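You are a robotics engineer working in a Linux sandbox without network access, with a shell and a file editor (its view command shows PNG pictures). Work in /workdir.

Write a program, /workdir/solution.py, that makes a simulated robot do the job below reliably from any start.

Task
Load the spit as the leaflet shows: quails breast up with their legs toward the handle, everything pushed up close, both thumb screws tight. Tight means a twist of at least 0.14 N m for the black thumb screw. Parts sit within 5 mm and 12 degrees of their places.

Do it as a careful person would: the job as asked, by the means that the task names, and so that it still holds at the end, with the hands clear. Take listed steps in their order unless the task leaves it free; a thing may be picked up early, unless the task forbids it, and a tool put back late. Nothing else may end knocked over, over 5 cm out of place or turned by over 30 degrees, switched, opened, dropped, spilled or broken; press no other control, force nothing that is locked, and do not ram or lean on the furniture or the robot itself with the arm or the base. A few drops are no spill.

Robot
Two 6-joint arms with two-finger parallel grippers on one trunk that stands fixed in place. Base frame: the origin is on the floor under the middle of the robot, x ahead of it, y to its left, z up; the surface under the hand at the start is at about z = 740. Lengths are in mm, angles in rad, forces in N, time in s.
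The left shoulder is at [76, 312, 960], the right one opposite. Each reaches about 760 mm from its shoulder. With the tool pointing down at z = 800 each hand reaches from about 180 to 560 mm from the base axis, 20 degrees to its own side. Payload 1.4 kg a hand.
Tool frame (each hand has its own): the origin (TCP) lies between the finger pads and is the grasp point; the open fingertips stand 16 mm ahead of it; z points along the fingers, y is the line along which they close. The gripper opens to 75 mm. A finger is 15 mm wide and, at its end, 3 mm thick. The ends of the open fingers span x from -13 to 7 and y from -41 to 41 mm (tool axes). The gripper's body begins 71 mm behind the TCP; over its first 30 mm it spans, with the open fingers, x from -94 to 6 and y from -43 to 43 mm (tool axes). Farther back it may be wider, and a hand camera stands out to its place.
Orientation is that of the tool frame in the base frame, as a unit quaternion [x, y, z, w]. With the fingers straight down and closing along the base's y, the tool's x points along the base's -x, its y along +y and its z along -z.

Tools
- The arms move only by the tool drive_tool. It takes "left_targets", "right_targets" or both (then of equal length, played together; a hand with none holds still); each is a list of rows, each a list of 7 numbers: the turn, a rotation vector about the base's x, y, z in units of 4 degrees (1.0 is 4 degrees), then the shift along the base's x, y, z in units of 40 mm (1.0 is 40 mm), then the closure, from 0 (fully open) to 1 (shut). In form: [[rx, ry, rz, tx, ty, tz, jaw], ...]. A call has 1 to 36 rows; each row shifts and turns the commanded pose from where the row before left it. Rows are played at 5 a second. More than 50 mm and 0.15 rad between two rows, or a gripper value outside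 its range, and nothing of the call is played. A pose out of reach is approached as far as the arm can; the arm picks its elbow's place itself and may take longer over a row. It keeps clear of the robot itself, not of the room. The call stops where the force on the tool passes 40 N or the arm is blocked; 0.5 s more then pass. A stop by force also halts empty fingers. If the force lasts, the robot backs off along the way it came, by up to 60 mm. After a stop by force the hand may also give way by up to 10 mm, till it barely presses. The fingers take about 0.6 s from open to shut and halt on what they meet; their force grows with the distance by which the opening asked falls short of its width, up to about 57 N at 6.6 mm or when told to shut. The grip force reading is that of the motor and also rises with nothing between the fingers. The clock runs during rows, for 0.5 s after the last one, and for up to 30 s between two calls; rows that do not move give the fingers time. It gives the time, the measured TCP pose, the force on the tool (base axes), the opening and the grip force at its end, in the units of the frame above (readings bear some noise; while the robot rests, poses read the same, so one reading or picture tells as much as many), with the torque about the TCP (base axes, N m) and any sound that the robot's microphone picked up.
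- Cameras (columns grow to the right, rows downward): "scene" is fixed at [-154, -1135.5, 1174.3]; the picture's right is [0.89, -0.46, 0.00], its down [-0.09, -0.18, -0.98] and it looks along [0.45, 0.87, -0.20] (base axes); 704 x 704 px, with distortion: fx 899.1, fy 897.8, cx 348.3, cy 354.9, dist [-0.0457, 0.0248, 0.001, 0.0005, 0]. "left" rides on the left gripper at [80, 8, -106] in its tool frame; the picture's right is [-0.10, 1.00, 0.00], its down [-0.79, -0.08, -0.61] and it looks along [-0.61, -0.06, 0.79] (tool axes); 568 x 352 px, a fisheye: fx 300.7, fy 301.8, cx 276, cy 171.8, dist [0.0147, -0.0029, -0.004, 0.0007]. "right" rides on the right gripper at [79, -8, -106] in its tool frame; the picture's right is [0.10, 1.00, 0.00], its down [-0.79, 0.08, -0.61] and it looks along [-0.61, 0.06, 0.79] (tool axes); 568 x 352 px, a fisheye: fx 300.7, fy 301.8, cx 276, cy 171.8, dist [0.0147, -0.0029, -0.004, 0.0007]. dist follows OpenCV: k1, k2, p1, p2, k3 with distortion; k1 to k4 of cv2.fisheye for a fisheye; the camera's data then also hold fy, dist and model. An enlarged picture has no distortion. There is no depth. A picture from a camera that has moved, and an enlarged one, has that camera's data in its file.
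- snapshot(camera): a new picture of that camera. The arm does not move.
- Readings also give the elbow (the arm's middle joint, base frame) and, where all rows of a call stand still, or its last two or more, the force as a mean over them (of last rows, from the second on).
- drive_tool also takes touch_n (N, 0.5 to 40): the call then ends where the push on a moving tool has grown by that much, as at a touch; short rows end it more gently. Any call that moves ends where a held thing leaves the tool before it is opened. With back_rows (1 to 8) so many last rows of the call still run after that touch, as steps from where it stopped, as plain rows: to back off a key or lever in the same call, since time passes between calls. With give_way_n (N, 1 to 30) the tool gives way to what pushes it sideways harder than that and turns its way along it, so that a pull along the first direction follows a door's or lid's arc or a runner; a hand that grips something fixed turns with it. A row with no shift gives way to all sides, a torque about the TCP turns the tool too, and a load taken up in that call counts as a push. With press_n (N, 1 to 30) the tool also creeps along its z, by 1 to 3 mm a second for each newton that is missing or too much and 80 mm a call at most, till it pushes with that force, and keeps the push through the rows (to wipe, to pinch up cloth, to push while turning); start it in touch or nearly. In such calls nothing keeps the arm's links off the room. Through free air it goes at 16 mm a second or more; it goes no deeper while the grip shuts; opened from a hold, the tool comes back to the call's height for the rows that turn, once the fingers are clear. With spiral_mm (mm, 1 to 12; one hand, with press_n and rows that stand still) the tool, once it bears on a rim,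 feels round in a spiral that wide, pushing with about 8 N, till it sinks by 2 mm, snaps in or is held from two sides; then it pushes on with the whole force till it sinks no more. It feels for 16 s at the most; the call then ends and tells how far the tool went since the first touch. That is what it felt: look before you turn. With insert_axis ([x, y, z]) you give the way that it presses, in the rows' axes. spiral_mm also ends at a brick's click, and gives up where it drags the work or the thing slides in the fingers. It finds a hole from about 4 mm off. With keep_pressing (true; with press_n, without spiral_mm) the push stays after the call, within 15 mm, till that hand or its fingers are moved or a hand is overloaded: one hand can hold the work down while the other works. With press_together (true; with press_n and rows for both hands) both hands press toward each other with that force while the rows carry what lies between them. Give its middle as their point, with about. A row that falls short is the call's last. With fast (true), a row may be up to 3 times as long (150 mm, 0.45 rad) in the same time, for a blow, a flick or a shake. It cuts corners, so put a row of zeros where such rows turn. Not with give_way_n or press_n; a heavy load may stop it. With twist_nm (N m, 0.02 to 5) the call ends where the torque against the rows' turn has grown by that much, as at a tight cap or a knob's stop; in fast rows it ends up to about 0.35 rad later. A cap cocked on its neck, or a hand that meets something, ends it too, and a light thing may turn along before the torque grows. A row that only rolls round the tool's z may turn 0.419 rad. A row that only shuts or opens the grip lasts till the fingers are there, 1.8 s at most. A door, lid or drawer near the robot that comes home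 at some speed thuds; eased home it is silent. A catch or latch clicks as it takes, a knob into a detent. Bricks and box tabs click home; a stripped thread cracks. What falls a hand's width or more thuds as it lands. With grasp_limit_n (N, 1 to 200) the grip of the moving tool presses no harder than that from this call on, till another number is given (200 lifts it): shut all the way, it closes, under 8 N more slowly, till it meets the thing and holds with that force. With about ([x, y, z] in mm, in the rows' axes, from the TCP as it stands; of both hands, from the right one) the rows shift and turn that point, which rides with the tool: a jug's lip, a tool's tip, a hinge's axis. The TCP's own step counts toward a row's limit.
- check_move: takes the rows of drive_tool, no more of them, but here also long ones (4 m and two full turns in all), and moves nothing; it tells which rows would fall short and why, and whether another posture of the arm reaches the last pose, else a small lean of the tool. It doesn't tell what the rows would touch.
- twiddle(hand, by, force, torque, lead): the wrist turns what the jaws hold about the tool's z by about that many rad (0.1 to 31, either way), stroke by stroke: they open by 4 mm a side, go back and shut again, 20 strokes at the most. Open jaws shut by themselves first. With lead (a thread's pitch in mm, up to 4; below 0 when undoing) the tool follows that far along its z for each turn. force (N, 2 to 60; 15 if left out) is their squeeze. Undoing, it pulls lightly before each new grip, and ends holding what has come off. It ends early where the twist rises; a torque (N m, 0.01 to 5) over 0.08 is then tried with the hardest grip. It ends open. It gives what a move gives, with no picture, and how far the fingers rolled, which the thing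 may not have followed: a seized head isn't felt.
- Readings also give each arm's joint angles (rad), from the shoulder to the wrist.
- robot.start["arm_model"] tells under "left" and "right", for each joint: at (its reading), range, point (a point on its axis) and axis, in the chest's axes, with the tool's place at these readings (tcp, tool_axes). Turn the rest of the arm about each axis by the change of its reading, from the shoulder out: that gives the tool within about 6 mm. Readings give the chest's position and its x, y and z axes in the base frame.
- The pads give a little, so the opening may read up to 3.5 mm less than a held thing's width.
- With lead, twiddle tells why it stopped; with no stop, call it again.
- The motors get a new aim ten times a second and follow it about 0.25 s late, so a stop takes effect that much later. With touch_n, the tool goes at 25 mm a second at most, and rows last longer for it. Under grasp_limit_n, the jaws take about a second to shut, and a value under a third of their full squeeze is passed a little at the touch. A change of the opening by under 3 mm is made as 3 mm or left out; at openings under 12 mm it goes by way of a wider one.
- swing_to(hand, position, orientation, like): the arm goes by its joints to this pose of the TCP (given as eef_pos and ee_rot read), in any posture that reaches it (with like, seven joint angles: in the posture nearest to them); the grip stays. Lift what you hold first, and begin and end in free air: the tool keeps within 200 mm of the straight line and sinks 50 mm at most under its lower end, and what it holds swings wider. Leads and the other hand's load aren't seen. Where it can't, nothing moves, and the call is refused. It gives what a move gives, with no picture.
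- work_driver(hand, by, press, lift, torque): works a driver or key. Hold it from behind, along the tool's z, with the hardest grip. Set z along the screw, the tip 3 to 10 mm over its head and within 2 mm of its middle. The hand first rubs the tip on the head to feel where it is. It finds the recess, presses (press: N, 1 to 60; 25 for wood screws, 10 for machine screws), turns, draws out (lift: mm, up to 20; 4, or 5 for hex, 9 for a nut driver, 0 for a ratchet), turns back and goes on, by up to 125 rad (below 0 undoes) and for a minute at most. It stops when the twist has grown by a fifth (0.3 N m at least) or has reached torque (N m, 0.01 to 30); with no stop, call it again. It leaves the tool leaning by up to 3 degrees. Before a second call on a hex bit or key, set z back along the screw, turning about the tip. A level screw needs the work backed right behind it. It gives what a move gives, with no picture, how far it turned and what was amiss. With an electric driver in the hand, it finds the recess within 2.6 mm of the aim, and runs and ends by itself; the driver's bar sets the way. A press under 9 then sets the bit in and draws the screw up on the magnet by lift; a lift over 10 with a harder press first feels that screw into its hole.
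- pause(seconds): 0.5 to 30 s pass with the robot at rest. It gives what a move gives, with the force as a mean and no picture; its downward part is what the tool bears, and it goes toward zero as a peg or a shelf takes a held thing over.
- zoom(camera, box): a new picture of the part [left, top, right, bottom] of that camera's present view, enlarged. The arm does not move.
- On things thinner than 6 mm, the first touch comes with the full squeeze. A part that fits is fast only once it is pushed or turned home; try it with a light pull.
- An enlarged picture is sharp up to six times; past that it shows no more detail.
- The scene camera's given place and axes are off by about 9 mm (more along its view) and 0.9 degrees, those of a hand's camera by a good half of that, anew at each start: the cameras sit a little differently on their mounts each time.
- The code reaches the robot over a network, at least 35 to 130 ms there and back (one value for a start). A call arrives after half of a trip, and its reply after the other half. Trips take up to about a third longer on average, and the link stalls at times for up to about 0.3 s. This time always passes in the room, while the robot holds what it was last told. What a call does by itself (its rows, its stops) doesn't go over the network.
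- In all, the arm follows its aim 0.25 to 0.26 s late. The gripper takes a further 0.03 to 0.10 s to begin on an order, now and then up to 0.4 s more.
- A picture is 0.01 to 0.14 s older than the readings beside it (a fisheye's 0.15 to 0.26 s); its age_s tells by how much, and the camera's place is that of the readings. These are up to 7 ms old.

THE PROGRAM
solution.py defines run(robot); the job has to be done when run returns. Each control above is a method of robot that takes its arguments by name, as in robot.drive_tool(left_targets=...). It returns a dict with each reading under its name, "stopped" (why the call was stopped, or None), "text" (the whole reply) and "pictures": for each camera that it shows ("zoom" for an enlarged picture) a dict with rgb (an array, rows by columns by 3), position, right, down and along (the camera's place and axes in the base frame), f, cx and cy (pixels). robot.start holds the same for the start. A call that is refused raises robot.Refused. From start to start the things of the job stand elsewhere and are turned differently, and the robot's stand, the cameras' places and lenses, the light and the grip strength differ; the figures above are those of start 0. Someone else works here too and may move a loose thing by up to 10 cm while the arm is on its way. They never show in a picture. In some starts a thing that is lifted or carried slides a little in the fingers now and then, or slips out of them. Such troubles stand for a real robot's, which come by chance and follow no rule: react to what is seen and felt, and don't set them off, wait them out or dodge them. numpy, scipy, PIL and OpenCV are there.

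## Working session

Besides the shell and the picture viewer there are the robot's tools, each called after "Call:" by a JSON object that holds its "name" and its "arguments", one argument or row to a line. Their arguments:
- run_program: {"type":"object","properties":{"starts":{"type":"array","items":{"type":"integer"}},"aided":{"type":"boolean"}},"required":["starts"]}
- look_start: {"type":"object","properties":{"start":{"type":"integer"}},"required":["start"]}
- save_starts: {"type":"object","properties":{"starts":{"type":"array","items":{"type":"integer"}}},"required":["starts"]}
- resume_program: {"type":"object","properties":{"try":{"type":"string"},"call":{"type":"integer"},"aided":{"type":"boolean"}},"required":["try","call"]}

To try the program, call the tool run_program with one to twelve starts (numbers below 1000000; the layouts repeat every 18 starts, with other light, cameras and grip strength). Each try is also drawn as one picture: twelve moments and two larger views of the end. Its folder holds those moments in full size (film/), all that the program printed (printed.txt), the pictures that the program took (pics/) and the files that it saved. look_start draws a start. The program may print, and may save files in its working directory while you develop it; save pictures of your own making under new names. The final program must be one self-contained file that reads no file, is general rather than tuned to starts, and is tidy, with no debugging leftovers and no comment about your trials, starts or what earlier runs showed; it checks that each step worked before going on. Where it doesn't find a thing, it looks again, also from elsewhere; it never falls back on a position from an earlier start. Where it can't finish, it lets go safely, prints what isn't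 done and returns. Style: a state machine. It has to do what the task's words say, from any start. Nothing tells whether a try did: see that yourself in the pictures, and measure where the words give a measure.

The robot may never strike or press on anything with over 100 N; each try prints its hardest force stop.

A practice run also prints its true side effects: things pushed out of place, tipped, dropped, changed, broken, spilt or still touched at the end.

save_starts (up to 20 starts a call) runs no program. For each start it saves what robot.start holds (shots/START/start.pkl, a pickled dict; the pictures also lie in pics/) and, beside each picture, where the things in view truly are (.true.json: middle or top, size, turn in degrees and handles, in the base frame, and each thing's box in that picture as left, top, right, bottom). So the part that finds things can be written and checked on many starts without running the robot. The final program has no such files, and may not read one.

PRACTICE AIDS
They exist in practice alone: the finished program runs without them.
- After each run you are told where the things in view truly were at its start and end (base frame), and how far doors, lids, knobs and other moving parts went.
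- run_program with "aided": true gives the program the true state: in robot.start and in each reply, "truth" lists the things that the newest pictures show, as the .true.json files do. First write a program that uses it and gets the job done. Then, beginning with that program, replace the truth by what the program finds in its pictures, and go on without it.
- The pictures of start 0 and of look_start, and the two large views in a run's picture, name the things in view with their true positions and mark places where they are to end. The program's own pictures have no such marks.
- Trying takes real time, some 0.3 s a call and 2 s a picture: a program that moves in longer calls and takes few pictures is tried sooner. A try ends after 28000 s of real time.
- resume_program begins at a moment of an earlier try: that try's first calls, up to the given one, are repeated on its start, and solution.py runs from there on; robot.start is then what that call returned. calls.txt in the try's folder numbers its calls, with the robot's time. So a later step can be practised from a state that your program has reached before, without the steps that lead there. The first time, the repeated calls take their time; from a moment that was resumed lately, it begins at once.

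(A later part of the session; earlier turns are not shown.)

```bash
cd /workdir && cat src/d_shapes.py | sed -n 60,167p
```

```text
    def clearance(self, points, enough):
        """About how far the nearest point lies outside the shape, if that is less than enough."""
        near = points[((points > self.low - enough) & (points < self.high + enough)).all(1)]
        if not len(near):
            return enough
        return min(enough, *((near @ normals.T - levels).max(1).min() for normals, levels in self.slices))

    def hides(self, points, eye, grow=-0.3):
        """Which points lie behind the shape, as seen from eye."""
        hidden = np.zeros(len(points), bool)
        for normals, levels in self.slices:
            outside, rate = points @ normals.T - levels - grow, (eye - points) @ normals.T
            crossing = -outside / np.where(np.abs(rate) < 1e-9, 1e-9, rate)
            hidden |= np.where(rate < 0, crossing, 0).max(1, initial=0) < np.where(rate >= 0, crossing, 1).min(1)
        return hidden

    def outline(self, eye):
        """The edge points that show from eye, and their tangents."""
        front = (self.faces * (eye - self.points)).sum(-1) > 0
        index = np.flatnonzero((front[0] != front[1]) | (self.sharp & front[0]))
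        index = index[~self.hides(self.points[index], eye)]
        return self.points[index], self.tangents[index]


class Fleshy(Shape):
    """A rough solid whose outline is that of chains of balls (x, y, z, radius), mirrored in y."""

    def __init__(self, solids, chains):
        super().__init__(solids, spacing=6)
        balls = np.concatenate([np.linspace(a, b, int(norm(np.subtract(a, b)) / 2.5) + 2)
                                for chain in chains for a, b in zip(chain, chain[1:])])
        self.balls = np.unique(np.r_[balls, balls * [1, -1, 1, 1]], axis=0)

    def outline(self, eye):
        centres, radii = self.balls[:, :3], self.balls[:, 3]
        sight = unit(centres - eye)
        counts = (radii * 3).astype(int)
        ball = np.repeat(np.arange(len(radii)), counts)
        angles = np.concatenate([np.arange(n) * 2 * np.pi / n for n in counts])[:, None]
        sideways = unit(np.cross(sight, EX + 0.3 * EY))
        outward = sideways[ball] * np.cos(angles) + np.cross(sight, sideways)[ball] * np.sin(angles)
        points = centres[ball] + outward * radii[ball, None]
        rays, limits = unit(points - eye), np.sqrt(1 - ((radii - 0.12) / norm(centres - eye)) ** 2)
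        free = np.arange(len(points))
        for some in (slice(None, None, 6), slice(None)):
            free = free[~(rays[free] @ sight[some].T > limits[some]).any(1)]
        return points[free], np.cross(outward, sight[ball])[free]


def tine(start, end, y):
    return lathe([(start, 1.5), (end - np.sign(end) * 7, 1.5), (end, 0.5)], 8, y)


def hole_rims(half_length, half):
    return [(square(half_length, half, half), EX), (square(-half_length, half, half), -EX)]


def finger(side):
    return Shape([upright([square(z, (6.5 - back) / 2, thick / 2, (6.5 + back) / 2, side * thick / 2)
                           for z, back, thick in ((16, -5, 3), (-11, -32, 8), (-33, -65, 15), (-44, -94, 21),
                                                  (-75, -94, 24))])], spacing=5)


# Parts: x runs along the hole (for a screw: toward its tip) and z is up.
BEARING = Shape([lathe([(-11.8, 16), (-6, 16), (-4, 13.5), (4, 13.5), (6, 16), (11.8, 16)], 24)], hole_rims(11.8, 6.5))
END_FORK = Shape([block((-11, -14, -11), (11, 14, 11)), upright(lathe([(11, 7), (21, 7)])),
                  tine(11, 46, 10.5), tine(11, 46, -10.5)],
                 hole_rims(11, 7) + [(upright(lathe([(21, 3.25)], 10))[0], EZ)])
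DOUBLE_FORK = Shape([block((-7, -14, -11), (7, 14, 11))] +
                    [tine(7 * way, 42 * way, y) for way in (1, -1) for y in (10.5, -10.5)], hole_rims(7, 7))
SCREW = Shape([lathe([(-7, 12.3), (7, 12.3)], 24), lathe([(7, 5.5), (25, 5.5)], 16), lathe([(25, 2.5), (34, 2.5)], 10)])
HANDLE = Shape([lathe([(-50, 14.4), (-34, 14.4)], 8), lathe([(-34, 14.1), (45, 14.1), (50, 11)], 8)],
               [(square(-50, 6.5, 6.5), -EX)], spacing=4)
QUAIL = Fleshy([lathe([(-47, 19), (-35, 27), (22, 27), (47, 13)], 10) + 5.5 * EZ], [
    [(-35.6, 14.5, 4.4, 7.2), (-23, 7.6, 0.8, 17.4), (0.1, 4.5, -2, 15.8), (27, 1.1, -6.8, 12.2)],           # flank
    [(-36, 9.9, 18.5, 9.2), (-24.4, 7.5, 19.9, 12.3), (-16.1, 8.7, 20.1, 11), (-8.6, 9.5, 19.3, 9.6)],       # breast
    [(-33.1, 11.6, 12.4, 9.1), (-14, 10.1, 11, 11.1)],                                                       # side
    [(10, 2.9, 12, 10.9), (20.2, 2.7, 10, 7.7)],                                                             # belly
    [(5.9, 15.6, 15.1, 11.7), (16.9, 16.1, 14.3, 8.5), (26.9, 13.3, 16, 7.1), (38.8, 9.2, 11.6, 4.1),
     (43.3, 7.5, 9.8, 4.4)],                                                                                 # leg
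    [(5.8, 11.4, -7.4, 14.2), (16.2, 10.3, -4.2, 14.3)],                                                     # thigh
    [(26.9, 10.5, 0.6, 5.6), (37.5, 6.6, 2.6, 4.6)],                                                         # hip
    [(-21.9, 23.5, -3.4, 3.2), (-13.6, 24.9, -5.3, 3.9), (-25.1, 24.2, -9.7, 2.7), (-39.6, 21.7, -15.4, 3)],  # wing
    [(-33.3, 11.5, -5.7, 5.1), (-38.8, 7.1, -5.8, 2.7)],                                                     # shoulder
    [(-42.9, 5.4, -11.5, 3.8), (-42.9, 0.9, -12.9, 4.5)],                                                    # neck
    [(30.1, 0, -7.7, 9), (40.3, 0, -10.1, 4.5)]])                                                            # tail

# Furniture. The stand's origin is the middle of its collar's face; x runs along the rod.
ROD_HEIGHT, ROD_LENGTH, POINT_LENGTH = 80.0, 448.0, 15.0
STAND = Shape([block((-89, -49.5, -ROD_HEIGHT), (0, 49.5, -70)), block((-73.5, -20.5, -70), (-14, 20.5, 21.5)),
               lathe([(-14, 13), (0, 13)]), upright(lathe([(37, 18), (49, 18)], 9)) - [44, 0, 0],
               block((-125, -4, -4), (-73.5, 4, 4))], spacing=5)
COLLAR = Shape([block((-40, -20.5, -60), (-14, 20.5, 21.5)), lathe([(-14, 13), (0, 13)]), block((0, -4, -4), (50, 4, 4))])
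ROD = Shape([[square(0, 4, 4), square(ROD_LENGTH - POINT_LENGTH, 4, 4), square(ROD_LENGTH, 1, 1)]], spacing=4)
ROD_END = Shape([[square(-60, 4, 4), square(-POINT_LENGTH, 4, 4), square(0, 1, 1)]], spacing=2)
HOLDER = Shape([block((-55, -25, -9), (55, 25, 9))], spacing=6)
TRAY = Shape([block((-200, -57.5, -7), (200, 57.5, -3))] +
             [block((-200, y - 2, -3), (200, y + 2, 7)) for y in (-55.5, 55.5)] +
             [block((x - 2, -57.5, -3), (x + 2, 57.5, 7)) for x in (-198, 198)], spacing=10)
LEAFLET = Shape([[np.array([(x, 0, 0), (x, 192, 0), (x, 192, 264), (x, 136, 264)], float) for x in (-210, 210)]],
                spacing=15)

# The robot: its base in the base frame, its hand in the tool frame.
ROBOT_BASE = Shape([block((-200, -465, 600), (160, 465, 862)), block((-200, -70, 862), (60, 70, 1400))] +
                   [block((-10, y - 65, 862), (125, y + 65, 1000)) for y in (-300, 300)], spacing=25)
FINGERS = {1: finger(1), -1: finger(-1)}
PALM = Shape([block((-94, -43, -101), (7, 43, -71)), upright(lathe([(-200, 32), (-101, 32)], 8)) - [44, 0, 0],
              block((-20, -12, -122), (75, 12, -108)), block((66, -24, -130), (102, 24, -94))], spacing=10)
```

```bash
cd /workdir && sed -n 1,100p src/f_world.py; grep -n "def cover" -A16 src/b_robot.py
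```

```text
# ---------------------------------------------------------------------------
# The room as far as it is known, and moves that keep clear of it
# ---------------------------------------------------------------------------
class Thing:
    def __init__(self, name, shape, T):
        self.name, self.shape = name, shape
        self.put(T)

    def put(self, T):
        self.T = T
        corners = apply(T, self.shape.corners)
        self.low, self.high = corners.min(0), corners.max(0)

    @property
    def place(self):
        return self.T[:3, 3]

    def hides(self, points, eye, grow=-0.3):
        into = inverse(self.T)
        return self.shape.hides(apply(into, points), apply(into, eye), grow)

    def gap(self, other, enough):
        if (self.low > other.high + enough).any() or (other.low > self.high + enough).any():
            return enough
        T = inverse(self.T) @ other.T
        return min(self.shape.clearance(apply(T, other.shape.hull), enough),
                   other.shape.clearance(apply(inverse(T), self.shape.hull), enough))


def hand_at(T, opening):
    return [Thing("finger", FINGERS[side], T @ pose(None, EY * side * opening / 2)) for side in (1, -1)] + [
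        Thing("palm", PALM, T)]


PARKED = np.array([-0.95, -0.1, 1.85, 1.3, 1.57, -0.5])
READY = np.array([-0.1, -0.05, 1.75, 1.2, 1.57, 0.0])
ROOMY, TABLE = 14.0, 740.0


class World:
    def __init__(self):
        self.things = [Thing("robot", ROBOT_BASE, np.eye(4))]
        self.bad_poses = []

    def failure(self, tool, text):
        """Notes a pose of the tool that has led to a trouble, and returns that trouble."""
        self.bad_poses.append(tool)
        return Trouble(text)

    def failures_near(self, tool):
        return sum(norm(tool[:3, 3] - T[:3, 3]) < 14 and (tool * T)[:3, :3].sum() > 2.9 for T in self.bad_poses)

    def named(self, *names):
        return [thing for thing in self.things if thing.name in names]

    def gap(self, pieces, skip=(), enough=ROOMY):
        """The least distance from the pieces to the things that are not skipped."""
        least = enough
        for thing in self.things:
            if thing not in skip:
                for piece in pieces:
                    least = min(least, piece.gap(thing, max(least, 0.0)))
        return least

    def arm_gap(self, arm, q, enough=ROOMY):
        """The room round a hand and its load; height above the table counts for less, as things may be moved on it."""
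        T = arm.tool_at(q)
        pieces = hand_at(T, arm.width)
        if arm.held:
            pieces.append(Thing(arm.held.name, arm.held.shape, T @ inverse(arm.grasp)))
        return self.gap(pieces, (arm.held,), min(enough, 0.35 * (min(piece.low[2] for piece in pieces) - TABLE)))

    def escape(self, arm, q):
        """Postures, a small step apart, that lead from q out to where there is room."""
        start, first = arm.tool_at(q), self.arm_gap(arm, q)
        out = unit(unit((shoulder(arm.side) - start[:3, 3]) * [1, 1, 0]) + EZ - 2 * start[:3, 2])
        sizes = np.repeat([0.08, 9.0], 3)
        moves = np.r_[np.diag(sizes), -np.diag(sizes), [np.r_[0, 0, 0, 9 * way] for way in (out, -start[:3, 2])]]
        queue, seen, best = [(0.0, 0, np.zeros(6), [q], first)], set(), (first, [q])
        for _ in range(120):
            if not queue or best[0] >= ROOMY:
                break
            _, _, offset, way, gap = heapq.heappop(queue)
            best = max(best, (gap, way), key=lambda entry: entry[0])
            for move in offset + moves if gap < ROOMY else ():
                cell = tuple(np.rint(1.5 * move / sizes))
                q = None if cell in seen else arm.reach(pose(turn(move[:3]) @ start[:3, :3], start[:3, 3] + move[3:]), 0.03)
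                seen.add(cell)
                room = -np.inf if q is None else self.arm_gap(arm, q)
                if room > min(first, 3.0) - 1.5:
                    heapq.heappush(queue, (0.1 * len(way) - room - 0.07 * move[3:] @ out, len(seen), move, way + [q], room))
        return best[1]

    def stopovers(self, arm, ends, count):
        """Postures by way of which an arm may go between two ends, each after its penalty."""
        chance = np.random.default_rng(0)
        yield 0, READY
        for q in ends:
            T = arm.tool_at(q)
57:    def cover(self, things, above=0.0, border=1.2):
58-        """Marks the part of the picture that things take up as blind, but for pieces that are not above a height."""
59-        mask = self.blind.astype(np.uint8)
60-        for thing in things:
61-            for corners in thing.shape.pieces:
62-                corners = apply(thing.T, corners)
63-                if ((corners - self.eye) @ self.T[:3, 2]).min() > 10 and corners[:, 2].max() > above:
64-                    hull = cv2.convexHull(np.clip(self.project(corners), -9000, 9000).astype(np.int32))
65-                    cv2.fillConvexPoly(mask, hull, 1)
66-                    cv2.polylines(mask, [hull], True, 1, 1 + int(2 * border * self.scale(thing.place)))
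67-        self.blind = mask > 0
68-
69-    def shows(self, pixels, border=2):
70-        """Which pixels lie in the picture and are not hidden by the hand."""
71-        inside = ((pixels >= border) & (pixels < self.size - 1 - border)).all(-1)
72-        index = np.where(inside[..., None], np.rint(pixels), 0).astype(int)
73-        return inside & ~self.blind[index[..., 1], index[..., 0]]
```

```bash
cd /workdir && grep -n "TROUBLE" runs/048_start14/log.txt | cut -c1-150; grep "STATE fetch handle" runs/048_start14/log.txt | head -3
```

```text
46: 201 TROUBLE Missing the end fork is not where it was ['_run_module_as_main', '_run_code', '<module>', 'clear', 'transfer', 'observe']
155: 517 TROUBLE Trouble the quail does not sit in the fingers as it should ['_run_module_as_main', '_run_code', '<module>', 'fetch', 'check_hold']
510:1182 TROUBLE Trouble the fingers did not get hold of the handle ['fetch', 'transfer', 'lift', 'take', 'failure']
571:1447 TROUBLE Trouble the handle does not go onto the rod ['_run_module_as_main', '_run_code', '<module>', 'mount', 'thread']
641:1675 TROUBLE Trouble the handle does not come to lie within reach ['_run_module_as_main', '_run_code', '<module>', 'fetch']
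709:1878 TROUBLE Trouble the handle does not come to lie within reach ['_run_module_as_main', '_run_code', '<module>', 'fetch']
777:2086 TROUBLE Trouble the handle does not come to lie within reach ['_run_module_as_main', '_run_code', '<module>', 'fetch']
847:2293 TROUBLE Trouble the handle does not come to lie within reach ['_run_module_as_main', '_run_code', '<module>', 'fetch']
917:2502 TROUBLE Trouble the handle does not come to lie within reach ['_run_module_as_main', '_run_code', '<module>', 'fetch']
984:2718 TROUBLE Trouble the handle does not come to lie within reach ['_run_module_as_main', '_run_code', '<module>', 'fetch']
1052:2932 TROUBLE Trouble the handle does not come to lie within reach ['_run_module_as_main', '_run_code', '<module>', 'fetch']
1120:3135 TROUBLE Trouble the handle does not come to lie within reach ['_run_module_as_main', '_run_code', '<module>', 'fetch']
1144:3188 TROUBLE Missing the handle has slipped out of the right hand ['fetch', 'transfer', 'lift', 'withdraw', 'glide_toward', 'glide', 'followed', 
1214:3406 TROUBLE Trouble the handle does not come to lie within reach ['_run_module_as_main', '_run_code', '<module>', 'fetch']
1168 STATE fetch handle
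1197 STATE fetch handle
1472 STATE fetch handle
```

```bash
cd /workdir && ./L 048 14 1168 1600 190; grep -n "def screen" -A14 src/f_world.py;  grep -n "def rod_mounts" -B3 -A70 src/k_rod.py
```

```text
1168 CHECK clear (10s) call 1168 t 1874.1
1168 STATE clear handle
1168 CHECK fetch (1s) call 1168 t 1874.1
1168 STATE fetch handle
1174   observe handle 0.59 [694.3 -381.5 754.5] y57.1 r[0.3 -0.2 0.1] d[-0.8 0.3 0.4] TRUE [696, -381, 753] y57 t0
1174   wrong way False
1174   best_mount inf handle [694.3 -381.5 753.8]
1174   transfer right c2.3 [-26.2 6.1 13.6] x[55.2 6.4 14.0] z[15.4 -22.8 -50.3] to [505.0 -95.0 753.3] x[-0.0 -57.3 0.0] z[-40.5 0.0 40.5] 0.3s
1178   take handle 0.63 [695.2 -379.0 753.8] y56.9 r[0.1 0.3 -0.1] d[2.6 0.6 0.0] TRUE [696, -381, 753] y57 t0
1182 !! drive_tool {'stopped': 'stopped in row 1 (right hand): the held thing left the tool; the commanded pose is now the measured one'}
1182 TROUBLE Trouble the fingers did not get hold of the handle ['fetch', 'transfer', 'lift', 'take', 'failure']
1182 CHECK recover (27s) call 1182 t 1905.4
1182 STATE recover handle
1196   observe handle 0.66 [705.9 -387.7 758.2] y61.2 r[1.1 -0.7 4.1] d[1.1 -13.1 4.3] TRUE [712, -386, 753] y61 t0
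1196   wrong way False
1197 CHECK clear (19s) call 1197 t 1927.4
1197 STATE clear handle
1197 CHECK fetch (0s) call 1197 t 1927.4
1197 STATE fetch handle
1203   observe handle 0.80 [707.5 -385.7 757.3] y61.0 r[-0.1 0.4 -0.1] d[2.5 -0.4 2.0] TRUE [712, -386, 753] y61 t0
1203   wrong way False
1203   best_mount inf handle [707.5 -385.7 754.9]
1203   transfer right c2.7 [-7.9 4.4 10.9] x[-41.6 -4.4 -39.1] z[37.8 -20.5 -37.9] to [400.0 -60.0 754.1] x[57.3 0.0 0.0] z[0.0 -31.7 47.8] 0.1s
1207   take handle 0.84 [707.7 -388.4 753.6] y60.8 r[-0.3 0.2 -0.3] d[-2.3 -1.5 -1.3] TRUE [712, -386, 753] y61 t0
1214   settle miss 2.2 r[-0.3 -0.0 -0.4] d[1.6 -1.0 -0.9] take
1215   took right handle 27.4 [-7.9 4.4 10.9] x[-41.6 -4.4 -39.1] z[37.8 -20.5 -37.9]
1221   slide right 0.3/9.0 r[0.7 -0.9 -0.1] d[4.0 2.7 0.0] 25.5
1221   let_go handle [297.6 -185.2 -57.7] x[-0.2 57.3 0.9] z[32.3 -0.6 47.4]
1231   observe handle 0.61 [409.4 -52.6 754.6] y-9.6 r[0.4 -6.8 -6.8] d[6.3 2.8 -1.0] TRUE [410, -53, 753] y-10 t0
1231   wrong way False
1231   best_mount 0.9 handle [409.4 -52.6 753.8]
1235   take handle 0.70 [410.7 -52.5 754.6] y-9.6 r[-0.1 -0.1 0.1] d[1.3 0.8 0.4] TRUE [410, -53, 753] y-10 t0
1238   took right handle 26.3 [8.0 6.4 6.4] x[-57.3 0.0 0.0] z[0.0 -40.5 -40.5]
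1241   check_hold handle 0.59 [411.5 -51.9 776.3] y-9.1 r[-0.2 0.4 0.5] d[-0.6 -0.1 -0.9] TRUE [412, -51, 775] y-9 t0
1242 CHECK mount (65s) call 1242 t 1992.3
1242 STATE mount handle
1246   check_hold handle 0.69 [587.4 -264.3 816.7] y-90.0 r[0.4 0.2 -0.4] d[-0.4 0.5 0.4] TRUE [589, -264, 816] y-90 t45
1246   rod_error [0.0 -0.0 0.0]
1255   slide right 19.9/32.0 r[-0.6 -0.0 -0.5] d[0.8 -0.1 0.4] 26.3
1262   slide right 6.8/17.0 r[-0.9 0.0 -0.7] d[0.4 -1.3 0.1] 26.3
1269   slide right 6.8/17.0 r[-0.6 0.1 -1.6] d[0.7 -3.6 -0.2] 26.3
1277   slide right 7.6/17.0 r[-0.9 0.3 -1.0] d[-0.2 -2.1 -1.2] 26.3
1285   slide right 7.4/17.0 r[-0.0 0.1 -1.6] d[1.1 -2.1 -0.3] 26.3
1292   slide right 6.6/17.0 r[-0.2 0.4 -0.5] d[-1.1 -0.9 -1.1] 26.3
1300   slide right 10.3/17.0 r[0.0 -0.3 -1.2] d[-0.1 -1.2 0.6] 26.3
1307   slide right 6.9/17.0 r[-0.3 0.4 -0.5] d[-0.2 -0.9 -1.5] 27.4
1309   slide right 22.6/22.9 r[-0.1 -0.1 0.1] d[0.5 -0.0 0.4] 27.4
1312   check_hold handle 0.26 [586.6 -265.6 814.0] y-89.2 r[0.3 1.1 -1.3] d[1.0 -0.4 0.4] TRUE [586, -264, 815] y-88 t54
1312   check_hold handle 0.41 [583.4 -267.4 815.4] y-90.8 r[0.9 15.6 -16.4] d[4.1 2.7 5.3] TRUE [586, -264, 815] y-88 t54
1312   rod_error [0.0 -0.0 0.0]
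1324   slide right 20.1/32.0 r[-0.5 0.7 -1.1] d[-0.5 -0.8 -2.0] 27.0
1331   slide right 4.2/17.0 r[-0.9 0.2 -0.9] d[0.5 -2.2 -0.9] 27.0
1338   slide right 4.8/17.0 r[-0.8 0.1 -1.2] d[0.2 -2.2 -0.4] 26.3
1345   slide right 4.9/17.0 r[-0.5 0.3 -0.7] d[-0.4 -1.2 -0.7] 26.3
1352   slide right 5.8/17.0 r[-0.7 0.5 -1.7] d[0.8 -2.8 -0.5] 26.3
1359   slide right 5.4/17.0 r[-1.1 0.3 -0.9] d[-0.9 -2.6 -1.0] 26.3
1366   slide right 7.5/17.0 r[-0.2 -0.1 -1.4] d[0.3 -2.3 -0.3] 26.3
1374   slide right 7.6/17.0 r[-0.5 0.8 -1.2] d[-2.3 -1.3 -2.7] 26.3
1376   slide right 25.2/23.3 r[-0.3 0.2 -0.5] d[-0.9 0.0 -0.7] 26.3
1379   check_hold handle 0.40 [586.3 -264.1 817.9] y-90.5 r[-0.8 -0.3 -0.4] d[1.8 2.5 0.2] TRUE [590, -260, 816] y-84 t46
1379   check_hold handle 0.48 [589.5 -259.6 815.1] y-82.1 r[1.1 23.8 -25.9] d[-2.2 2.3 -0.5] TRUE [590, -260, 816] y-84 t46
1379   rod_error [0.0 -0.0 0.0]
1392   slide right 22.8/32.0 r[-0.3 0.1 -1.0] d[-0.1 -0.4 1.4] 26.3
1400   slide right 7.8/17.0 r[-0.8 0.0 -1.4] d[-0.5 -2.5 0.7] 26.3
1408   slide right 8.4/17.0 r[-0.9 -0.1 -1.2] d[-0.3 -1.6 0.0] 26.3
1415   slide right 8.2/17.0 r[-0.5 -0.0 -1.3] d[0.1 -1.7 -0.0] 26.3
1423   slide right 8.3/17.0 r[-0.3 -0.7 -0.8] d[0.1 -1.1 0.2] 26.3
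1430   slide right 8.4/17.0 r[-1.2 0.1 -0.9] d[0.1 -2.9 0.9] 26.3
1437   slide right 9.4/17.0 r[0.0 0.2 -1.0] d[0.7 -3.2 -0.3] 26.3
1445   slide right 9.7/17.0 r[-0.5 -0.1 -0.5] d[-0.2 -1.2 -0.2] 26.3
1447   slide right 24.7/25.3 r[-0.2 0.1 0.1] d[0.5 -0.0 -0.8] 26.3
1447 TROUBLE Trouble the handle does not go onto the rod ['_run_module_as_main', '_run_code', '<module>', 'mount', 'thread']
1447 CHECK recover (405s) call 1447 t 2290.3
1447 STATE recover handle
1457   slide right 15.8/19.0 r[0.1 -0.2 0.1] d[1.0 0.6 0.0] 26.3
1457   let_go handle [291.4 -178.4 -58.1] x[9.4 55.2 -11.9] z[4.2 11.4 56.0]
1471   observe handle 0.69 [412.9 -52.4 755.2] y-9.7 r[0.1 0.1 0.5] d[2.1 -0.8 1.9] TRUE [414, -51, 753] y-10 t0
1471   wrong way False
1472 CHECK clear (26s) call 1472 t 2326.4
1472 STATE clear handle
1472 CHECK fetch (1s) call 1472 t 2326.4
1472 STATE fetch handle
1478   observe handle 0.69 [413.6 -50.4 754.7] y-9.7 r[0.1 -0.3 0.0] d[0.3 2.0 0.7] TRUE [414, -51, 753] y-10 t0
1478   wrong way False
1478   best_mount inf handle [413.6 -50.4 753.9]
1478   transfer right c0.4 [-2.0 -0.7 12.0] x[-54.2 1.0 -18.6] z[18.6 3.0 -54.1] to [400.0 -515.0 753.3] x[28.7 -49.6 0.0] z[0.0 0.0 57.3] 4.4s
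1482   take handle 0.88 [412.7 -50.6 755.2] y-9.6 r[0.2 0.4 0.1] d[-0.8 -0.3 1.3] TRUE [414, -51, 753] y-10 t0
1488   took right handle 25.9 [-2.0 -0.7 12.0] x[-54.2 1.0 -18.6] z[18.6 3.0 -54.1]
1495   slide right 3.7/9.0 r[-0.3 -0.4 -0.2] d[0.9 -1.4 0.0] 25.5
1495   let_go handle [756.9 -186.0 -62.0] x[49.6 28.7 0.5] z[-0.3 -0.4 57.3]
1505   observe handle 0.86 [402.9 -515.5 756.2] y-60.2 r[0.4 -0.1 0.1] d[0.7 2.3 2.9] TRUE [402, -514, 753] y-60 t0
1505   wrong way False
1505   best_mount inf handle [402.9 -515.5 754.5]
1505   transfer right c0.2 [2.0 0.1 12.0] x[-57.3 -0.0 0.1] z[-0.1 -0.4 -57.3] to [400.0 -515.0 753.3] x[28.7 -49.6 0.0] z[0.0 0.0 57.3] 2.6s
1509   take handle 0.75 [402.2 -514.8 754.5] y-60.1 r[-0.1 0.8 0.1] d[-0.9 -0.3 0.0] TRUE [402, -514, 753] y-60 t0
1515   took right handle 25.9 [2.0 0.1 12.0] x[-57.3 -0.0 0.1] z[-0.1 -0.4 -57.3]
1523   slide right 5.8/9.0 r[-0.1 -0.4 0.1] d[1.5 -0.3 0.0] 25.9
1523   let_go handle [755.8 -185.5 -64.2] x[49.4 29.0 0.3] z[-0.1 -0.4 57.3]
1534   observe handle 0.61 [402.0 -515.5 752.9] y-59.6 r[0.4 0.1 0.2] d[0.9 0.5 -0.4] TRUE [401, -515, 753] y-60 t0
1534   wrong way False
1534   best_mount inf handle [402.0 -515.5 753.1]
1534   transfer right c0.2 [2.0 0.1 12.0] x[-57.3 -0.0 -0.1] z[0.1 -0.4 -57.3] to [400.0 -515.0 753.3] x[28.7 -49.6 0.0] z[0.0 0.0 57.3] 2.7s
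1538   take handle 0.78 [402.1 -517.3 754.2] y-59.8 r[-0.0 0.0 -0.1] d[1.6 -0.8 1.0] TRUE [401, -515, 753] y-60 t0
1543   settle miss 3.2 r[0.0 -0.6 -0.1] d[-1.7 2.3 1.0] take
1545   took right handle 25.9 [2.0 0.1 12.0] x[-57.3 -0.0 -0.1] z[0.1 -0.4 -57.3]
1553   slide right 6.2/9.0 r[-0.2 -0.2 0.0] d[1.2 0.3 0.0] 25.9
1553   let_go handle [755.3 -185.8 -64.5] x[49.5 28.9 0.2] z[-0.2 -0.2 57.3]
1563   observe handle 0.69 [401.4 -512.8 754.6] y-59.7 r[0.4 -0.2 0.3] d[-1.7 1.0 1.3] TRUE [401, -512, 753] y-60 t0
1563   wrong way False
1563   best_mount inf handle [401.4 -512.8 753.8]
1563   transfer right c0.2 [2.0 0.1 12.0] x[-57.3 -0.0 0.2] z[-0.2 -0.4 -57.3] to [400.0 -515.0 753.3] x[28.7 -49.6 0.0] z[0.0 0.0 57.3] 3.5s
1567   take handle 0.79 [402.2 -514.0 754.9] y-59.6 r[-0.0 0.5 0.1] d[1.5 0.1 1.1] TRUE [401, -512, 753] y-60 t0
1572   took right handle 25.9 [2.0 0.1 12.0] x[-57.3 -0.0 0.2] z[-0.2 -0.4 -57.3]
1580   slide right 6.6/9.0 r[-0.2 -0.2 0.0] d[0.8 -0.1 0.0] 25.9
1580   let_go handle [755.7 -186.2 -65.0] x[49.5 28.9 0.3] z[-0.2 -0.2 57.3]
1591   observe handle 0.65 [400.9 -513.4 753.6] y-59.8 r[0.4 -0.1 0.2] d[-0.8 1.2 0.3] TRUE [401, -513, 753] y-60 t0
1591   wrong way False
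1591   best_mount inf handle [400.9 -513.4 753.4]
1591   transfer right c0.2 [2.0 0.1 12.0] x[-57.3 -0.0 0.1] z[-0.1 -0.4 -57.3] to [400.0 -515.0 753.3] x[28.7 -49.6 0.0] z[0.0 0.0 57.3] 3.1s
1595   take handle 0.77 [401.5 -514.8 754.4] y-59.9 r[0.1 0.4 -0.1] d[1.5 -0.2 1.0] TRUE [401, -513, 753] y-60 t0
1599   took right handle 25.9 [2.0 0.1 12.0] x[-57.3 -0.0 0.1] z[-0.1 -0.4 -57.3]
159:    def screen(self, views, point, radius, target=()):
160-        """Tells the views which things may hide part of what lies round a point."""
161-        for view in views:
162-            line = np.linspace(point, view.eye, 12)
163-            view.screens = [thing for thing in self.things if thing not in target and
164-                            ((line > thing.low - radius) & (line < thing.high + radius)).all(1).any()]
165-        return views
166-
167-    def viewpoint(self, arm, point, target=(), unlike=(), distance=190.0, wish=None):
168-        """A posture in which the hand's camera sees a point: about along wish, or else not along the lines in unlike."""
169-        options = []
170-        for roll, tilt, toward in itertools.product(np.arange(-2.4, 2.5, 0.4), (0.0, 0.3, 0.6, 0.9), np.arange(8) * np.pi / 4):
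171-            R = turn(tilt * np.array([np.cos(toward), np.sin(toward), 0])) @ turn(roll * EZ) @ np.diag([-1.0, 1, -1])
172-            line = R @ arm.mount[:3, :3] @ unit([0, -0.27, 1])
173-            if wish is None:
122-        return all(arm.reach(backed(tool, back), margin) is not None for back in (0, 25)) and \
123-            self.world.gap(hand_at(tool, width + 8), ignored, 5.0) > 2.5
124-
125:    def rod_mounts(self, step):
126-        kind, mounts = kind_of(step.name), []
127-        waiting, safe = self.stops(step)
128-        for arm, option in itertools.product(self.arms, kind.mounts):
129-            if all(self.can_pass(arm, self.slot(s) @ option.T, option.width, step.name, 0.1)
130-                   for s in np.linspace(waiting, safe - 8, 4)):
131-                cost = option.cost + 4 * abs(option.T[0, 2]) * (step.name == "quail")  # Held aslant, a quail pivots.
132-                mounts += [Mount(arm, option._replace(T=inverse(flip) @ option.T, cost=cost), flip)
133-                           for flip in (step.flip @ alike for alike in kind.alike)]
134-        return mounts
135-
136-    def off_rod(self, T):
137-        return norm(self.on_rod(T)[1:3, 3])
138-
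139-    def work_in(self, arm, step, flip, s):
140-        """With the rod's point in the held part: rolls it, a little more each time, until the square section goes in."""
141-        rolls = (0, 0.14, -0.14, 0.3, -0.3, 0.55, 0.78, -0.78, -0.55)
142-        for roll in rolls[:{"quail": 1, "end fork": 5, "double fork": 5}.get(step.name)]:
143-            grasp = inverse(flip) @ pose(turn(roll * EX)) @ flip @ arm.grasp
144-            start = self.slot(s, *self.on_rod(arm.held_pose)[1:3, 3] * 0.7) @ flip @ grasp
145-            if self.can_pass(arm, start, arm.width, step.name, 0.04):
146-                arm.glide(start, 8)
147-                if arm.slide(start, -self.along, 17, 9, 9) > 13:
148-                    arm.grasp = grasp
149-                    return True
150-        return False
151-
152-    def thread(self, arm, step, flip):
153-        """Brings the held part over the rod's point."""
154-        waiting, safe = self.stops(step)
155-        mouth = self.length + kind_of(step.name).half
156-        self.go(arm, self.slot(waiting) @ flip @ arm.grasp)
157-        for lift in (0, 1.5, -1.5):
158-            arm.glide_toward(self.slot(mouth + 9) @ flip @ arm.grasp, 12)
159-            view = self.check_hold(arm)
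160-            arm.grasp = inverse(self.against_rod(arm, arm.held_pose, view)) @ arm.tool
161-            start = self.slot(mouth + 5, 0, lift) @ flip @ arm.grasp
162-            arm.glide_toward(start, 5)
163-            arm.settle(start, 1.3, 4, [self.along])
164-            got = arm.slide(start, -self.along, 32, 4, 11)
165-            if got > 14 and self.off_rod(arm.held_pose) < 7 and (got > 28 or self.work_in(arm, step, flip, mouth - 12)):
166-                arm.slide(self.slot(mouth - 27) @ flip @ arm.grasp, -self.along, mouth - 27 - safe, 9, 25)
167-                if self.station(arm.held_pose) < safe + 8 and self.off_rod(arm.held_pose) < 8:
168-                    return
169-            arm.slide(arm.tool, self.along, mouth + 5 - self.station(arm.held_pose), 6, 25)
170-        if step.name == "handle":  # Its outside does not tell how its square socket lies: the other way, then.
171-            arm.grasp = pose(turn(np.pi / 4 * EX)) @ arm.grasp
172-        raise Trouble("the %s does not go onto the rod" % step.name)
173-
174-    def farthest(self, arm, option, width, name, s, goal):
175-        """How far toward the goal an arm can take a grip, given in the rod's frame."""
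176-        while s > goal and self.can_pass(arm, self.slot(max(s - 4, goal)) @ option, width, name):
177-            s -= 4
178-        return max(s, goal)
179-
180-    def least_roll(self, arm, s, roll, grasp, width):
181-        """The roll to which a hand can bring a quail on the rod back toward level."""
182-        return next((share * roll for share in (0, 0.25, 0.5, 0.7)
183-                     if self.can_pass(arm, self.slot(s) @ rolled(share * roll) @ grasp, width, "quail", 0.06)), roll)
184-
185-    def best_reach(self, thing, options, s, goal, back=0.0, roll=0.0):
186-        """The arm and the grip that get a part farthest toward the goal, and how far that is.
187-
188-        The grip must also do for drawing the part back by so many mm, and for undoing a roll."""
189-        skip, ranked = [self.rod, thing] + self.loaded, []
190-        for arm, option in itertools.product(self.arms, options):
191-            cost, grasp = grip_cost(self.world, arm, self.slot(s), option, skip), rolled(-roll) @ option.T
192-            left = self.least_roll(arm, s, roll, grasp, option.width) if roll and np.isfinite(cost) else 0.0
193-            tool = rolled(left) @ grasp
194-            if np.isfinite(cost) and abs(left) <= 0.8 * abs(roll) and \
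195-                    (not back or self.can_pass(arm, self.slot(s + back) @ tool, option.width, thing.name)):
```

```bash
cd /workdir && for d in runs/04[5-8]_*; do awk -v d=$d '/STATE mount handle/{on=1; printf "%s ", d} on&&/check_hold/{printf "%s ", $NF} on&&/slide/{printf "%s ", $4} on&&/CHECK/{on=0; print ""}' $d/log.txt; done; sed -n 1,122p src/k_rod.py
```

```text
runs/045_start0 t1 27.1/28.0 41.9/45.0 
runs/045_start4 t1 27.7/28.0 42.6/43.7 
runs/046_start15 t0 27.1/28.0 44.0/44.5 
runs/047_start16 t2 33.1/32.0 38.9/38.8 
runs/047_start27 t1 6.2/32.0 6.8/5.9 t1 5.4/32.0 4.1/5.1 t0 5.4/32.0 4.7/4.7 
runs/047_start27 t45 4.9/32.0 4.0/3.9 t45 4.6/32.0 3.7/3.7 t45 4.8/32.0 4.3/4.0 
runs/047_start27 t89 4.3/32.0 2.4/3.3 t90 4.3/32.0 1.7/2.8 t89 4.4/32.0 2.5/3.2 
runs/047_start27 t45 t45 4.8/32.0 3.8/4.3 t44 6.4/32.0 6.1/5.4 t44 6.0/32.0 4.3/5.0 
runs/047_start27 t90 5.0/32.0 3.0/3.1 t90 7.0/32.0 5.9/5.6 t90 5.8/32.0 3.4/4.3 
runs/047_start27 t45 6.2/32.0 4.7/5.7 t46 8.3/32.0 20.0/7.1 t45 8.7/32.0 8.4/7.6 
runs/047_start27 t1 5.5/32.0 5.3/4.9 t1 7.1/32.0 5.7/6.2 t1 5.5/32.0 5.3/4.7 
runs/047_start27 t45 7.0/32.0 3.9/4.6 t45 6.6/32.0 5.9/6.3 t45 8.0/32.0 17.8/6.1 
runs/047_start27 t0 4.1/32.0 3.8/3.6 t1 5.5/32.0 4.9/4.5 t1 4.4/32.0 4.6/3.7 
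runs/047_start3 t1 34.2/32.0 37.5/37.5 
runs/047_start5 t1 34.7/32.0 39.1/39.4 
runs/047_start8 t1 38.6/32.0 40.3/41.2 
runs/048_start10 t1 36.7/32.0 39.4/39.6 
runs/048_start11 t2 31.0/32.0 38.9/37.2 
runs/048_start12 t89 32.4/32.0 41.0/39.3 
runs/048_start13 t89 32.5/32.0 38.7/39.7 
runs/048_start14 t45 19.9/32.0 6.8/17.0 6.8/17.0 7.6/17.0 7.4/17.0 6.6/17.0 10.3/17.0 6.9/17.0 22.6/22.9 t54 t54 20.1/32.0 4.2/17.0 4.8/17.0 4.9/17.0 5.8/17.0 5.4/17.0 7.5/17.0 7.6/17.0 25.2/23.3 t46 t46 22.8/32.0 7.8/17.0 8.4/17.0 8.2/17.0 8.3/17.0 8.4/17.0 9.4/17.0 9.7/17.0 24.7/25.3 
runs/048_start2 t1 35.2/32.0 40.6/37.6 
runs/048_start27 t1 39.3/32.0 38.8/39.5 
runs/048_start6 t1 32.6/32.0 37.6/37.8 


# ---------------------------------------------------------------------------
# Working along the rod (s: mm from the collar)
# ---------------------------------------------------------------------------
Step = collections.namedtuple("Step", "name seat flip entry")
Step.__doc__ = """entry: how far before its seat a part meets the tines or the quail before it."""
LEAFLET_STEPS = [Step("bearing", 12, UNTURNED, 0), Step("end fork", 35, UNTURNED, 0), Step("quail", 93, UNTURNED, 35),
                 Step("double fork", 147, UNTURNED, 20), Step("quail", 201, UNTURNED, 35),
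                 Step("double fork", 255, UNTURNED, 20), Step("quail", 309, UNTURNED, 35),
                 Step("end fork", 367, HALF_TURN, 20), Step("handle", 430, UNTURNED, 0)]
QUAIL_REAR_WALLS, QUAIL_SAG, QUAIL_MIDDLE = 29.0, 1.5, 4.5 * EZ
TIPPED, WEDGED = 0.2, 0.49  # Off the rod's middle a quail rolls until its slot wedges on the rod.


def poor_view(arm, tool):
    """How badly a hand at a pose in a quail's frame sees how the quail lies across the rod."""
    look = -unit((tool @ arm.mount)[:3, 3])[0]
    return 4 * max(look - 0.63, 0) + 2 * max(-look - 0.25, 0) + 4 * max(abs(np.arctan2(tool[1, 2], -tool[2, 2])) - 0.87, 0)


def rolled(angle):
    return pose(turn(angle * EX))


class Loader(Finder):
    """Threading parts onto the rod and pushing them home."""

    def __init__(self, robot):
        super().__init__(robot)
        self.loaded = []

    @property
    def along(self):
        return self.rod.T[:3, 0]

    def slot(self, s, aside=0.0, height=0.0):
        return self.rod.T @ pose(None, (s, aside, height))

    def on_rod(self, T):
        return inverse(self.rod.T) @ T

    def station(self, T):
        return self.on_rod(T)[0, 3]

    def roll(self, T):
        return np.arcsin(self.on_rod(T)[2, 1])

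    def across_sight(self, eye):
        return unit(np.cross(eye - self.rod.place, self.along))

    def rod_error(self, view, s, covers):
        """How far across the line of sight a view shows the rod from its known place."""
        stations = np.arange(max(s - 130, 2), min(s + 130, self.length - POINT_LENGTH), 1.5)
        across, shifts = self.across_sight(view.eye), np.arange(-22, 23) * 0.25
        eye, scores, lines = apply(inverse(self.rod.T), view.eye), -0.004 * shifts ** 2, 0
        for corner in square(0, 4, 4):
            points = apply(self.rod.T, stations[:, None] * EX + corner)
            keep = view.shows(view.project(points), 4) & ((eye * corner).max() > 20)
            for thing in covers:
                keep[keep] = ~thing.hides(points[keep], view.eye, 1.5)
            if keep.sum() >= 7:
                pixels = view.project(points[keep, None] + shifts[:, None] * across)
                normals = unit(view.project(points[keep] + self.along) - view.project(points[keep]))[:, ::-1] * [1, -1]
                slopes = sample(view.slopes(max(0.9, 0.3 * view.scale(points[keep].mean(0)))), pixels)
                strength = norm(np.einsum("nskc,nk->nsc", slopes.reshape(*pixels.shape, 3), normals))
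                crest = strength / np.maximum(cv2.dilate(strength, np.ones((1, 7), np.uint8)), 1e-6)
                scores += (crest ** 2 * strength ** 2 / (strength ** 2 + FAINT_EDGE ** 2)).mean(0)
                lines += 1
        return across * shifts[scores.argmax()] * (lines > 1 and scores.max() > 0.45 * lines)

    def fit_on_rod(self, name, T, views, reach):
        """The pose of a part on the rod, up to reach mm along it from T, and the share of its edges that were found."""
        seen, axes, yaws = self.on_rod(T), self.rod.T[:3, :3].T, [pose(turn(yaw * EZ)) for yaw in (0, -0.07, 0.07)]
        if name != "quail":
            flip = max((a @ b for a in (UNTURNED, HALF_TURN) for b in QUARTER_ROLLS), key=lambda T: np.trace(T.T @ seen))
            return locate(name, [self.slot(seen[0, 3]) @ yaw @ flip for yaw in yaws], grid([reach, 0, 0], 1.0) @ axes, views,
                          (0.1, 0.02, 0.07, 4, 0.5, 0.5))
        near, far, fits = self.roll(T) + np.array([0, -0.2, 0.2]), np.array([0, -WEDGED, WEDGED]), []
        for rolls in (near, far) if len(views) == 1 else (np.r_[near, far],):
            if not any(found > 0.46 for _, found in fits):
                guesses = [self.slot(seen[0, 3], -10 * roll, -QUAIL_SAG) @ yaw @ rolled(roll) for roll in rolls for yaw in yaws]
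                fits.append(locate(name, guesses, grid([reach, 9, 3], 1.4) @ axes, views, (0.15, 0.025, 0.1, 5, 5, 4.5)))
        return max(fits, key=lambda fit: fit[1] + 0.05 * (fit is fits[0]))

    def against_rod(self, arm, T, view):
        """The held part's pose T, corrected by how far the view shows the rod from its known place."""
        return shifted(T, -self.rod_error(view, self.station(T), self.loaded + [Thing("", arm.held.shape, T)]))

    def sight(self, arm):
        """Measures where the held quail is on the rod, and takes that into the grasp if it is seen well."""
        view = self.view_of_hold(arm)
        T, found = self.fit_on_rod("quail", arm.held_pose, [view], 22)
        if found > 0.42:
            T, inward = self.against_rod(arm, T, view), np.cross(self.along, self.across_sight(view.eye))
            T = turned(T, (np.clip(self.roll(T), -WEDGED, WEDGED) - self.roll(T)) * self.along, apply(T, QUAIL_MIDDLE))
            T = shifted(T, inward * (inward @ difference(arm.held_pose, T)[3:]))  # One view tells little of depth,
            sag, slant = 0.8 * QUAIL_SAG * (abs(self.roll(T)) < TIPPED), inward @ T[:3, 2]  # but the rod is in the slot.
            miss = apply(inverse(T), self.slot(self.station(T))[:3, 3])[2] - sag
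            arm.grasp = inverse(shifted(T, inward * miss * slant / max(slant ** 2, 0.4))) @ arm.tool

    def seat(self, step):
        """Where the next part comes to a stop, going by the part before it or, for the handle, by the rod's point."""
        if step.name == "handle":
            return step.seat + self.length - ROD_LENGTH
        return step.seat + (self.station(self.loaded[-1].T) - LEAFLET_STEPS[len(self.loaded) - 1].seat if self.loaded else 0)

    def anchor(self, arm):
        """Takes into the grasp that the rod runs through the middle of the held part."""
        T = arm.held_pose
        arm.grasp = inverse(pose(T[:3, :3], self.slot(self.station(T))[:3, 3])) @ arm.tool

    def stops(self, step):
        """Where a part waits before the point, and where it is safely on the rod."""
        lead = -apply(step.flip, kind_of(step.name).shape.corners)[:, 0].min()
        return self.length + lead + 22, max(self.length - 32, step.seat)

    def can_pass(self, arm, tool, width, name, margin=0.09):
        """Whether a hand at work on the rod reaches a pose, can draw back from it, and clears what lies on the table."""
        ignored = [thing for thing in self.world.things if thing.low[2] > TABLE + 40 or thing is arm.held or
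                   (name == "handle" and thing.name in PARTS)]
        return all(arm.reach(backed(tool, back), margin) is not None for back in (0, 25)) and \
```

```bash
cd /workdir && grep -n "TROUBLE" runs/048_start1/log.txt | cut -c1-190; grep -c . runs/048_start1/calls.txt; grep "STATE fetch quail" runs/048_start1/log.txt
```

```text
94: 299 TROUBLE Missing the end fork has slipped out of the right hand ['mount', 'thread', 'go', 'travel', 'followed', 'follow']
98: 313 TROUBLE Missing the end fork is not where it was ['_run_module_as_main', '_run_code', '<module>', 'recover', 'observe']
256: 670 TROUBLE Missing the quail has slipped out of the right hand ['mount', 'thread', 'go', 'travel', 'followed', 'follow']
261: 684 TROUBLE Missing the quail is not where it was ['_run_module_as_main', '_run_code', '<module>', 'recover', 'observe']
271: 718 TROUBLE Missing the quail has slipped out of the right hand ['clear', 'transfer', 'put_down', 'go', 'travel', 'followed', 'follow']
276: 732 TROUBLE Missing the quail is not where it was ['_run_module_as_main', '_run_code', '<module>', 'recover', 'observe']
290: 781 TROUBLE Missing the quail is not where it was ['_run_module_as_main', '_run_code', '<module>', 'clear', 'transfer', 'observe']
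291: 781 TROUBLE Missing the quail is not where it was put ['_run_module_as_main', '_run_code', '<module>', 'clear', 'transfer']
296: 791 TROUBLE Missing the quail is not where it was ['_run_module_as_main', '_run_code', '<module>', 'recover', 'observe']
324: 846 TROUBLE Missing the quail has slipped out of the right hand ['mount', 'thread', 'slide', 'followed', 'follow']
330: 857 TROUBLE Missing the quail is not seen on the rod ['_run_code', '<module>', 'recover', 'seek_on_rod', 'measure_on_rod']
334: 863 TROUBLE Missing the quail is not seen on the rod ['_run_code', '<module>', 'recover', 'seek_on_rod', 'measure_on_rod']
338: 869 TROUBLE Missing the quail is not seen on the rod ['_run_code', '<module>', 'recover', 'seek_on_rod', 'measure_on_rod']
342: 876 TROUBLE Missing the quail is not seen on the rod ['_run_code', '<module>', 'recover', 'seek_on_rod', 'measure_on_rod']
343: 876 TROUBLE Missing the quail is not on the rod ['_run_module_as_main', '_run_code', '<module>', 'recover', 'seek_on_rod']
497:1189 TROUBLE Missing the quail is not where it was ['_run_module_as_main', '_run_code', '<module>', 'fetch', 'transfer', 'observe']
498:1189 TROUBLE Missing the quail is not where it was put ['_run_module_as_main', '_run_code', '<module>', 'fetch', 'transfer']
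503:1199 TROUBLE Missing the quail is not where it was ['_run_module_as_main', '_run_code', '<module>', 'recover', 'observe']
532:1426 TROUBLE Missing the quail is not seen on the rod ['_run_code', '<module>', 'search', 'seek_on_rod', 'measure_on_rod']
536:1432 TROUBLE Missing the quail is not seen on the rod ['_run_code', '<module>', 'search', 'seek_on_rod', 'measure_on_rod']
540:1438 TROUBLE Missing the quail is not seen on the rod ['_run_code', '<module>', 'search', 'seek_on_rod', 'measure_on_rod']
544:1444 TROUBLE Missing the quail is not seen on the rod ['_run_code', '<module>', 'search', 'seek_on_rod', 'measure_on_rod']
545:1444 TROUBLE Missing the quail is not on the rod ['_run_module_as_main', '_run_code', '<module>', 'search', 'seek_on_rod']
565:1593 TROUBLE Missing the quail is not seen on the rod ['_run_code', '<module>', 'search', 'seek_on_rod', 'measure_on_rod']
569:1599 TROUBLE Missing the quail is not seen on the rod ['_run_code', '<module>', 'search', 'seek_on_rod', 'measure_on_rod']
573:1605 TROUBLE Missing the quail is not seen on the rod ['_run_code', '<module>', 'search', 'seek_on_rod', 'measure_on_rod']
577:1611 TROUBLE Missing the quail is not seen on the rod ['_run_code', '<module>', 'search', 'seek_on_rod', 'measure_on_rod']
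578:1611 TROUBLE Missing the quail is not on the rod ['_run_module_as_main', '_run_code', '<module>', 'search', 'seek_on_rod']
598:1759 TROUBLE Missing the quail is not seen on the rod ['_run_code', '<module>', 'search', 'seek_on_rod', 'measure_on_rod']
602:1765 TROUBLE Missing the quail is not seen on the rod ['_run_code', '<module>', 'search', 'seek_on_rod', 'measure_on_rod']
606:1771 TROUBLE Missing the quail is not seen on the rod ['_run_code', '<module>', 'search', 'seek_on_rod', 'measure_on_rod']
610:1777 TROUBLE Missing the quail is not seen on the rod ['_run_code', '<module>', 'search', 'seek_on_rod', 'measure_on_rod']
611:1777 TROUBLE Missing the quail is not on the rod ['_run_module_as_main', '_run_code', '<module>', 'search', 'seek_on_rod']
631:1928 TROUBLE Missing the quail is not seen on the rod ['_run_code', '<module>', 'search', 'seek_on_rod', 'measure_on_rod']
635:1934 TROUBLE Missing the quail is not seen on the rod ['_run_code', '<module>', 'search', 'seek_on_rod', 'measure_on_rod']
639:1940 TROUBLE Missing the quail is not seen on the rod ['_run_code', '<module>', 'search', 'seek_on_rod', 'measure_on_rod']
643:1946 TROUBLE Missing the quail is not seen on the rod ['_run_code', '<module>', 'search', 'seek_on_rod', 'measure_on_rod']
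644:1946 TROUBLE Missing the quail is not on the rod ['_run_module_as_main', '_run_code', '<module>', 'search', 'seek_on_rod']
665:2094 TROUBLE Missing the quail is not seen on the rod ['_run_code', '<module>', 'search', 'seek_on_rod', 'measure_on_rod']
669:2100 TROUBLE Missing the quail is not seen on the rod ['_run_code', '<module>', 'search', 'seek_on_rod', 'measure_on_rod']
673:2106 TROUBLE Missing the quail is not seen on the rod ['_run_code', '<module>', 'search', 'seek_on_rod', 'measure_on_rod']
677:2112 TROUBLE Missing the quail is not seen on the rod ['_run_code', '<module>', 'search', 'seek_on_rod', 'measure_on_rod']
678:2112 TROUBLE Missing the quail is not on the rod ['_run_module_as_main', '_run_code', '<module>', 'search', 'seek_on_rod']
697:2263 TROUBLE Missing the quail is not seen on the rod ['_run_code', '<module>', 'search', 'seek_on_rod', 'measure_on_rod']
701:2269 TROUBLE Missing the quail is not seen on the rod ['_run_code', '<module>', 'search', 'seek_on_rod', 'measure_on_rod']
705:2275 TROUBLE Missing the quail is not seen on the rod ['_run_code', '<module>', 'search', 'seek_on_rod', 'measure_on_rod']
709:2281 TROUBLE Missing the quail is not seen on the rod ['_run_code', '<module>', 'search', 'seek_on_rod', 'measure_on_rod']
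710:2281 TROUBLE Missing the quail is not on the rod ['_run_module_as_main', '_run_code', '<module>', 'search', 'seek_on_rod']
731:2429 TROUBLE Missing the quail is not seen on the rod ['_run_code', '<module>', 'search', 'seek_on_rod', 'measure_on_rod']
735:2435 TROUBLE Missing the quail is not seen on the rod ['_run_code', '<module>', 'search', 'seek_on_rod', 'measure_on_rod']
739:2441 TROUBLE Missing the quail is not seen on the rod ['_run_code', '<module>', 'search', 'seek_on_rod', 'measure_on_rod']
743:2447 TROUBLE Missing the quail is not seen on the rod ['_run_code', '<module>', 'search', 'seek_on_rod', 'measure_on_rod']
744:2447 TROUBLE Missing the quail is not on the rod ['_run_module_as_main', '_run_code', '<module>', 'search', 'seek_on_rod']
2448
 475 STATE fetch quail
 647 STATE fetch quail
 818 STATE fetch quail
 927 STATE fetch quail
1151 STATE fetch quail
```

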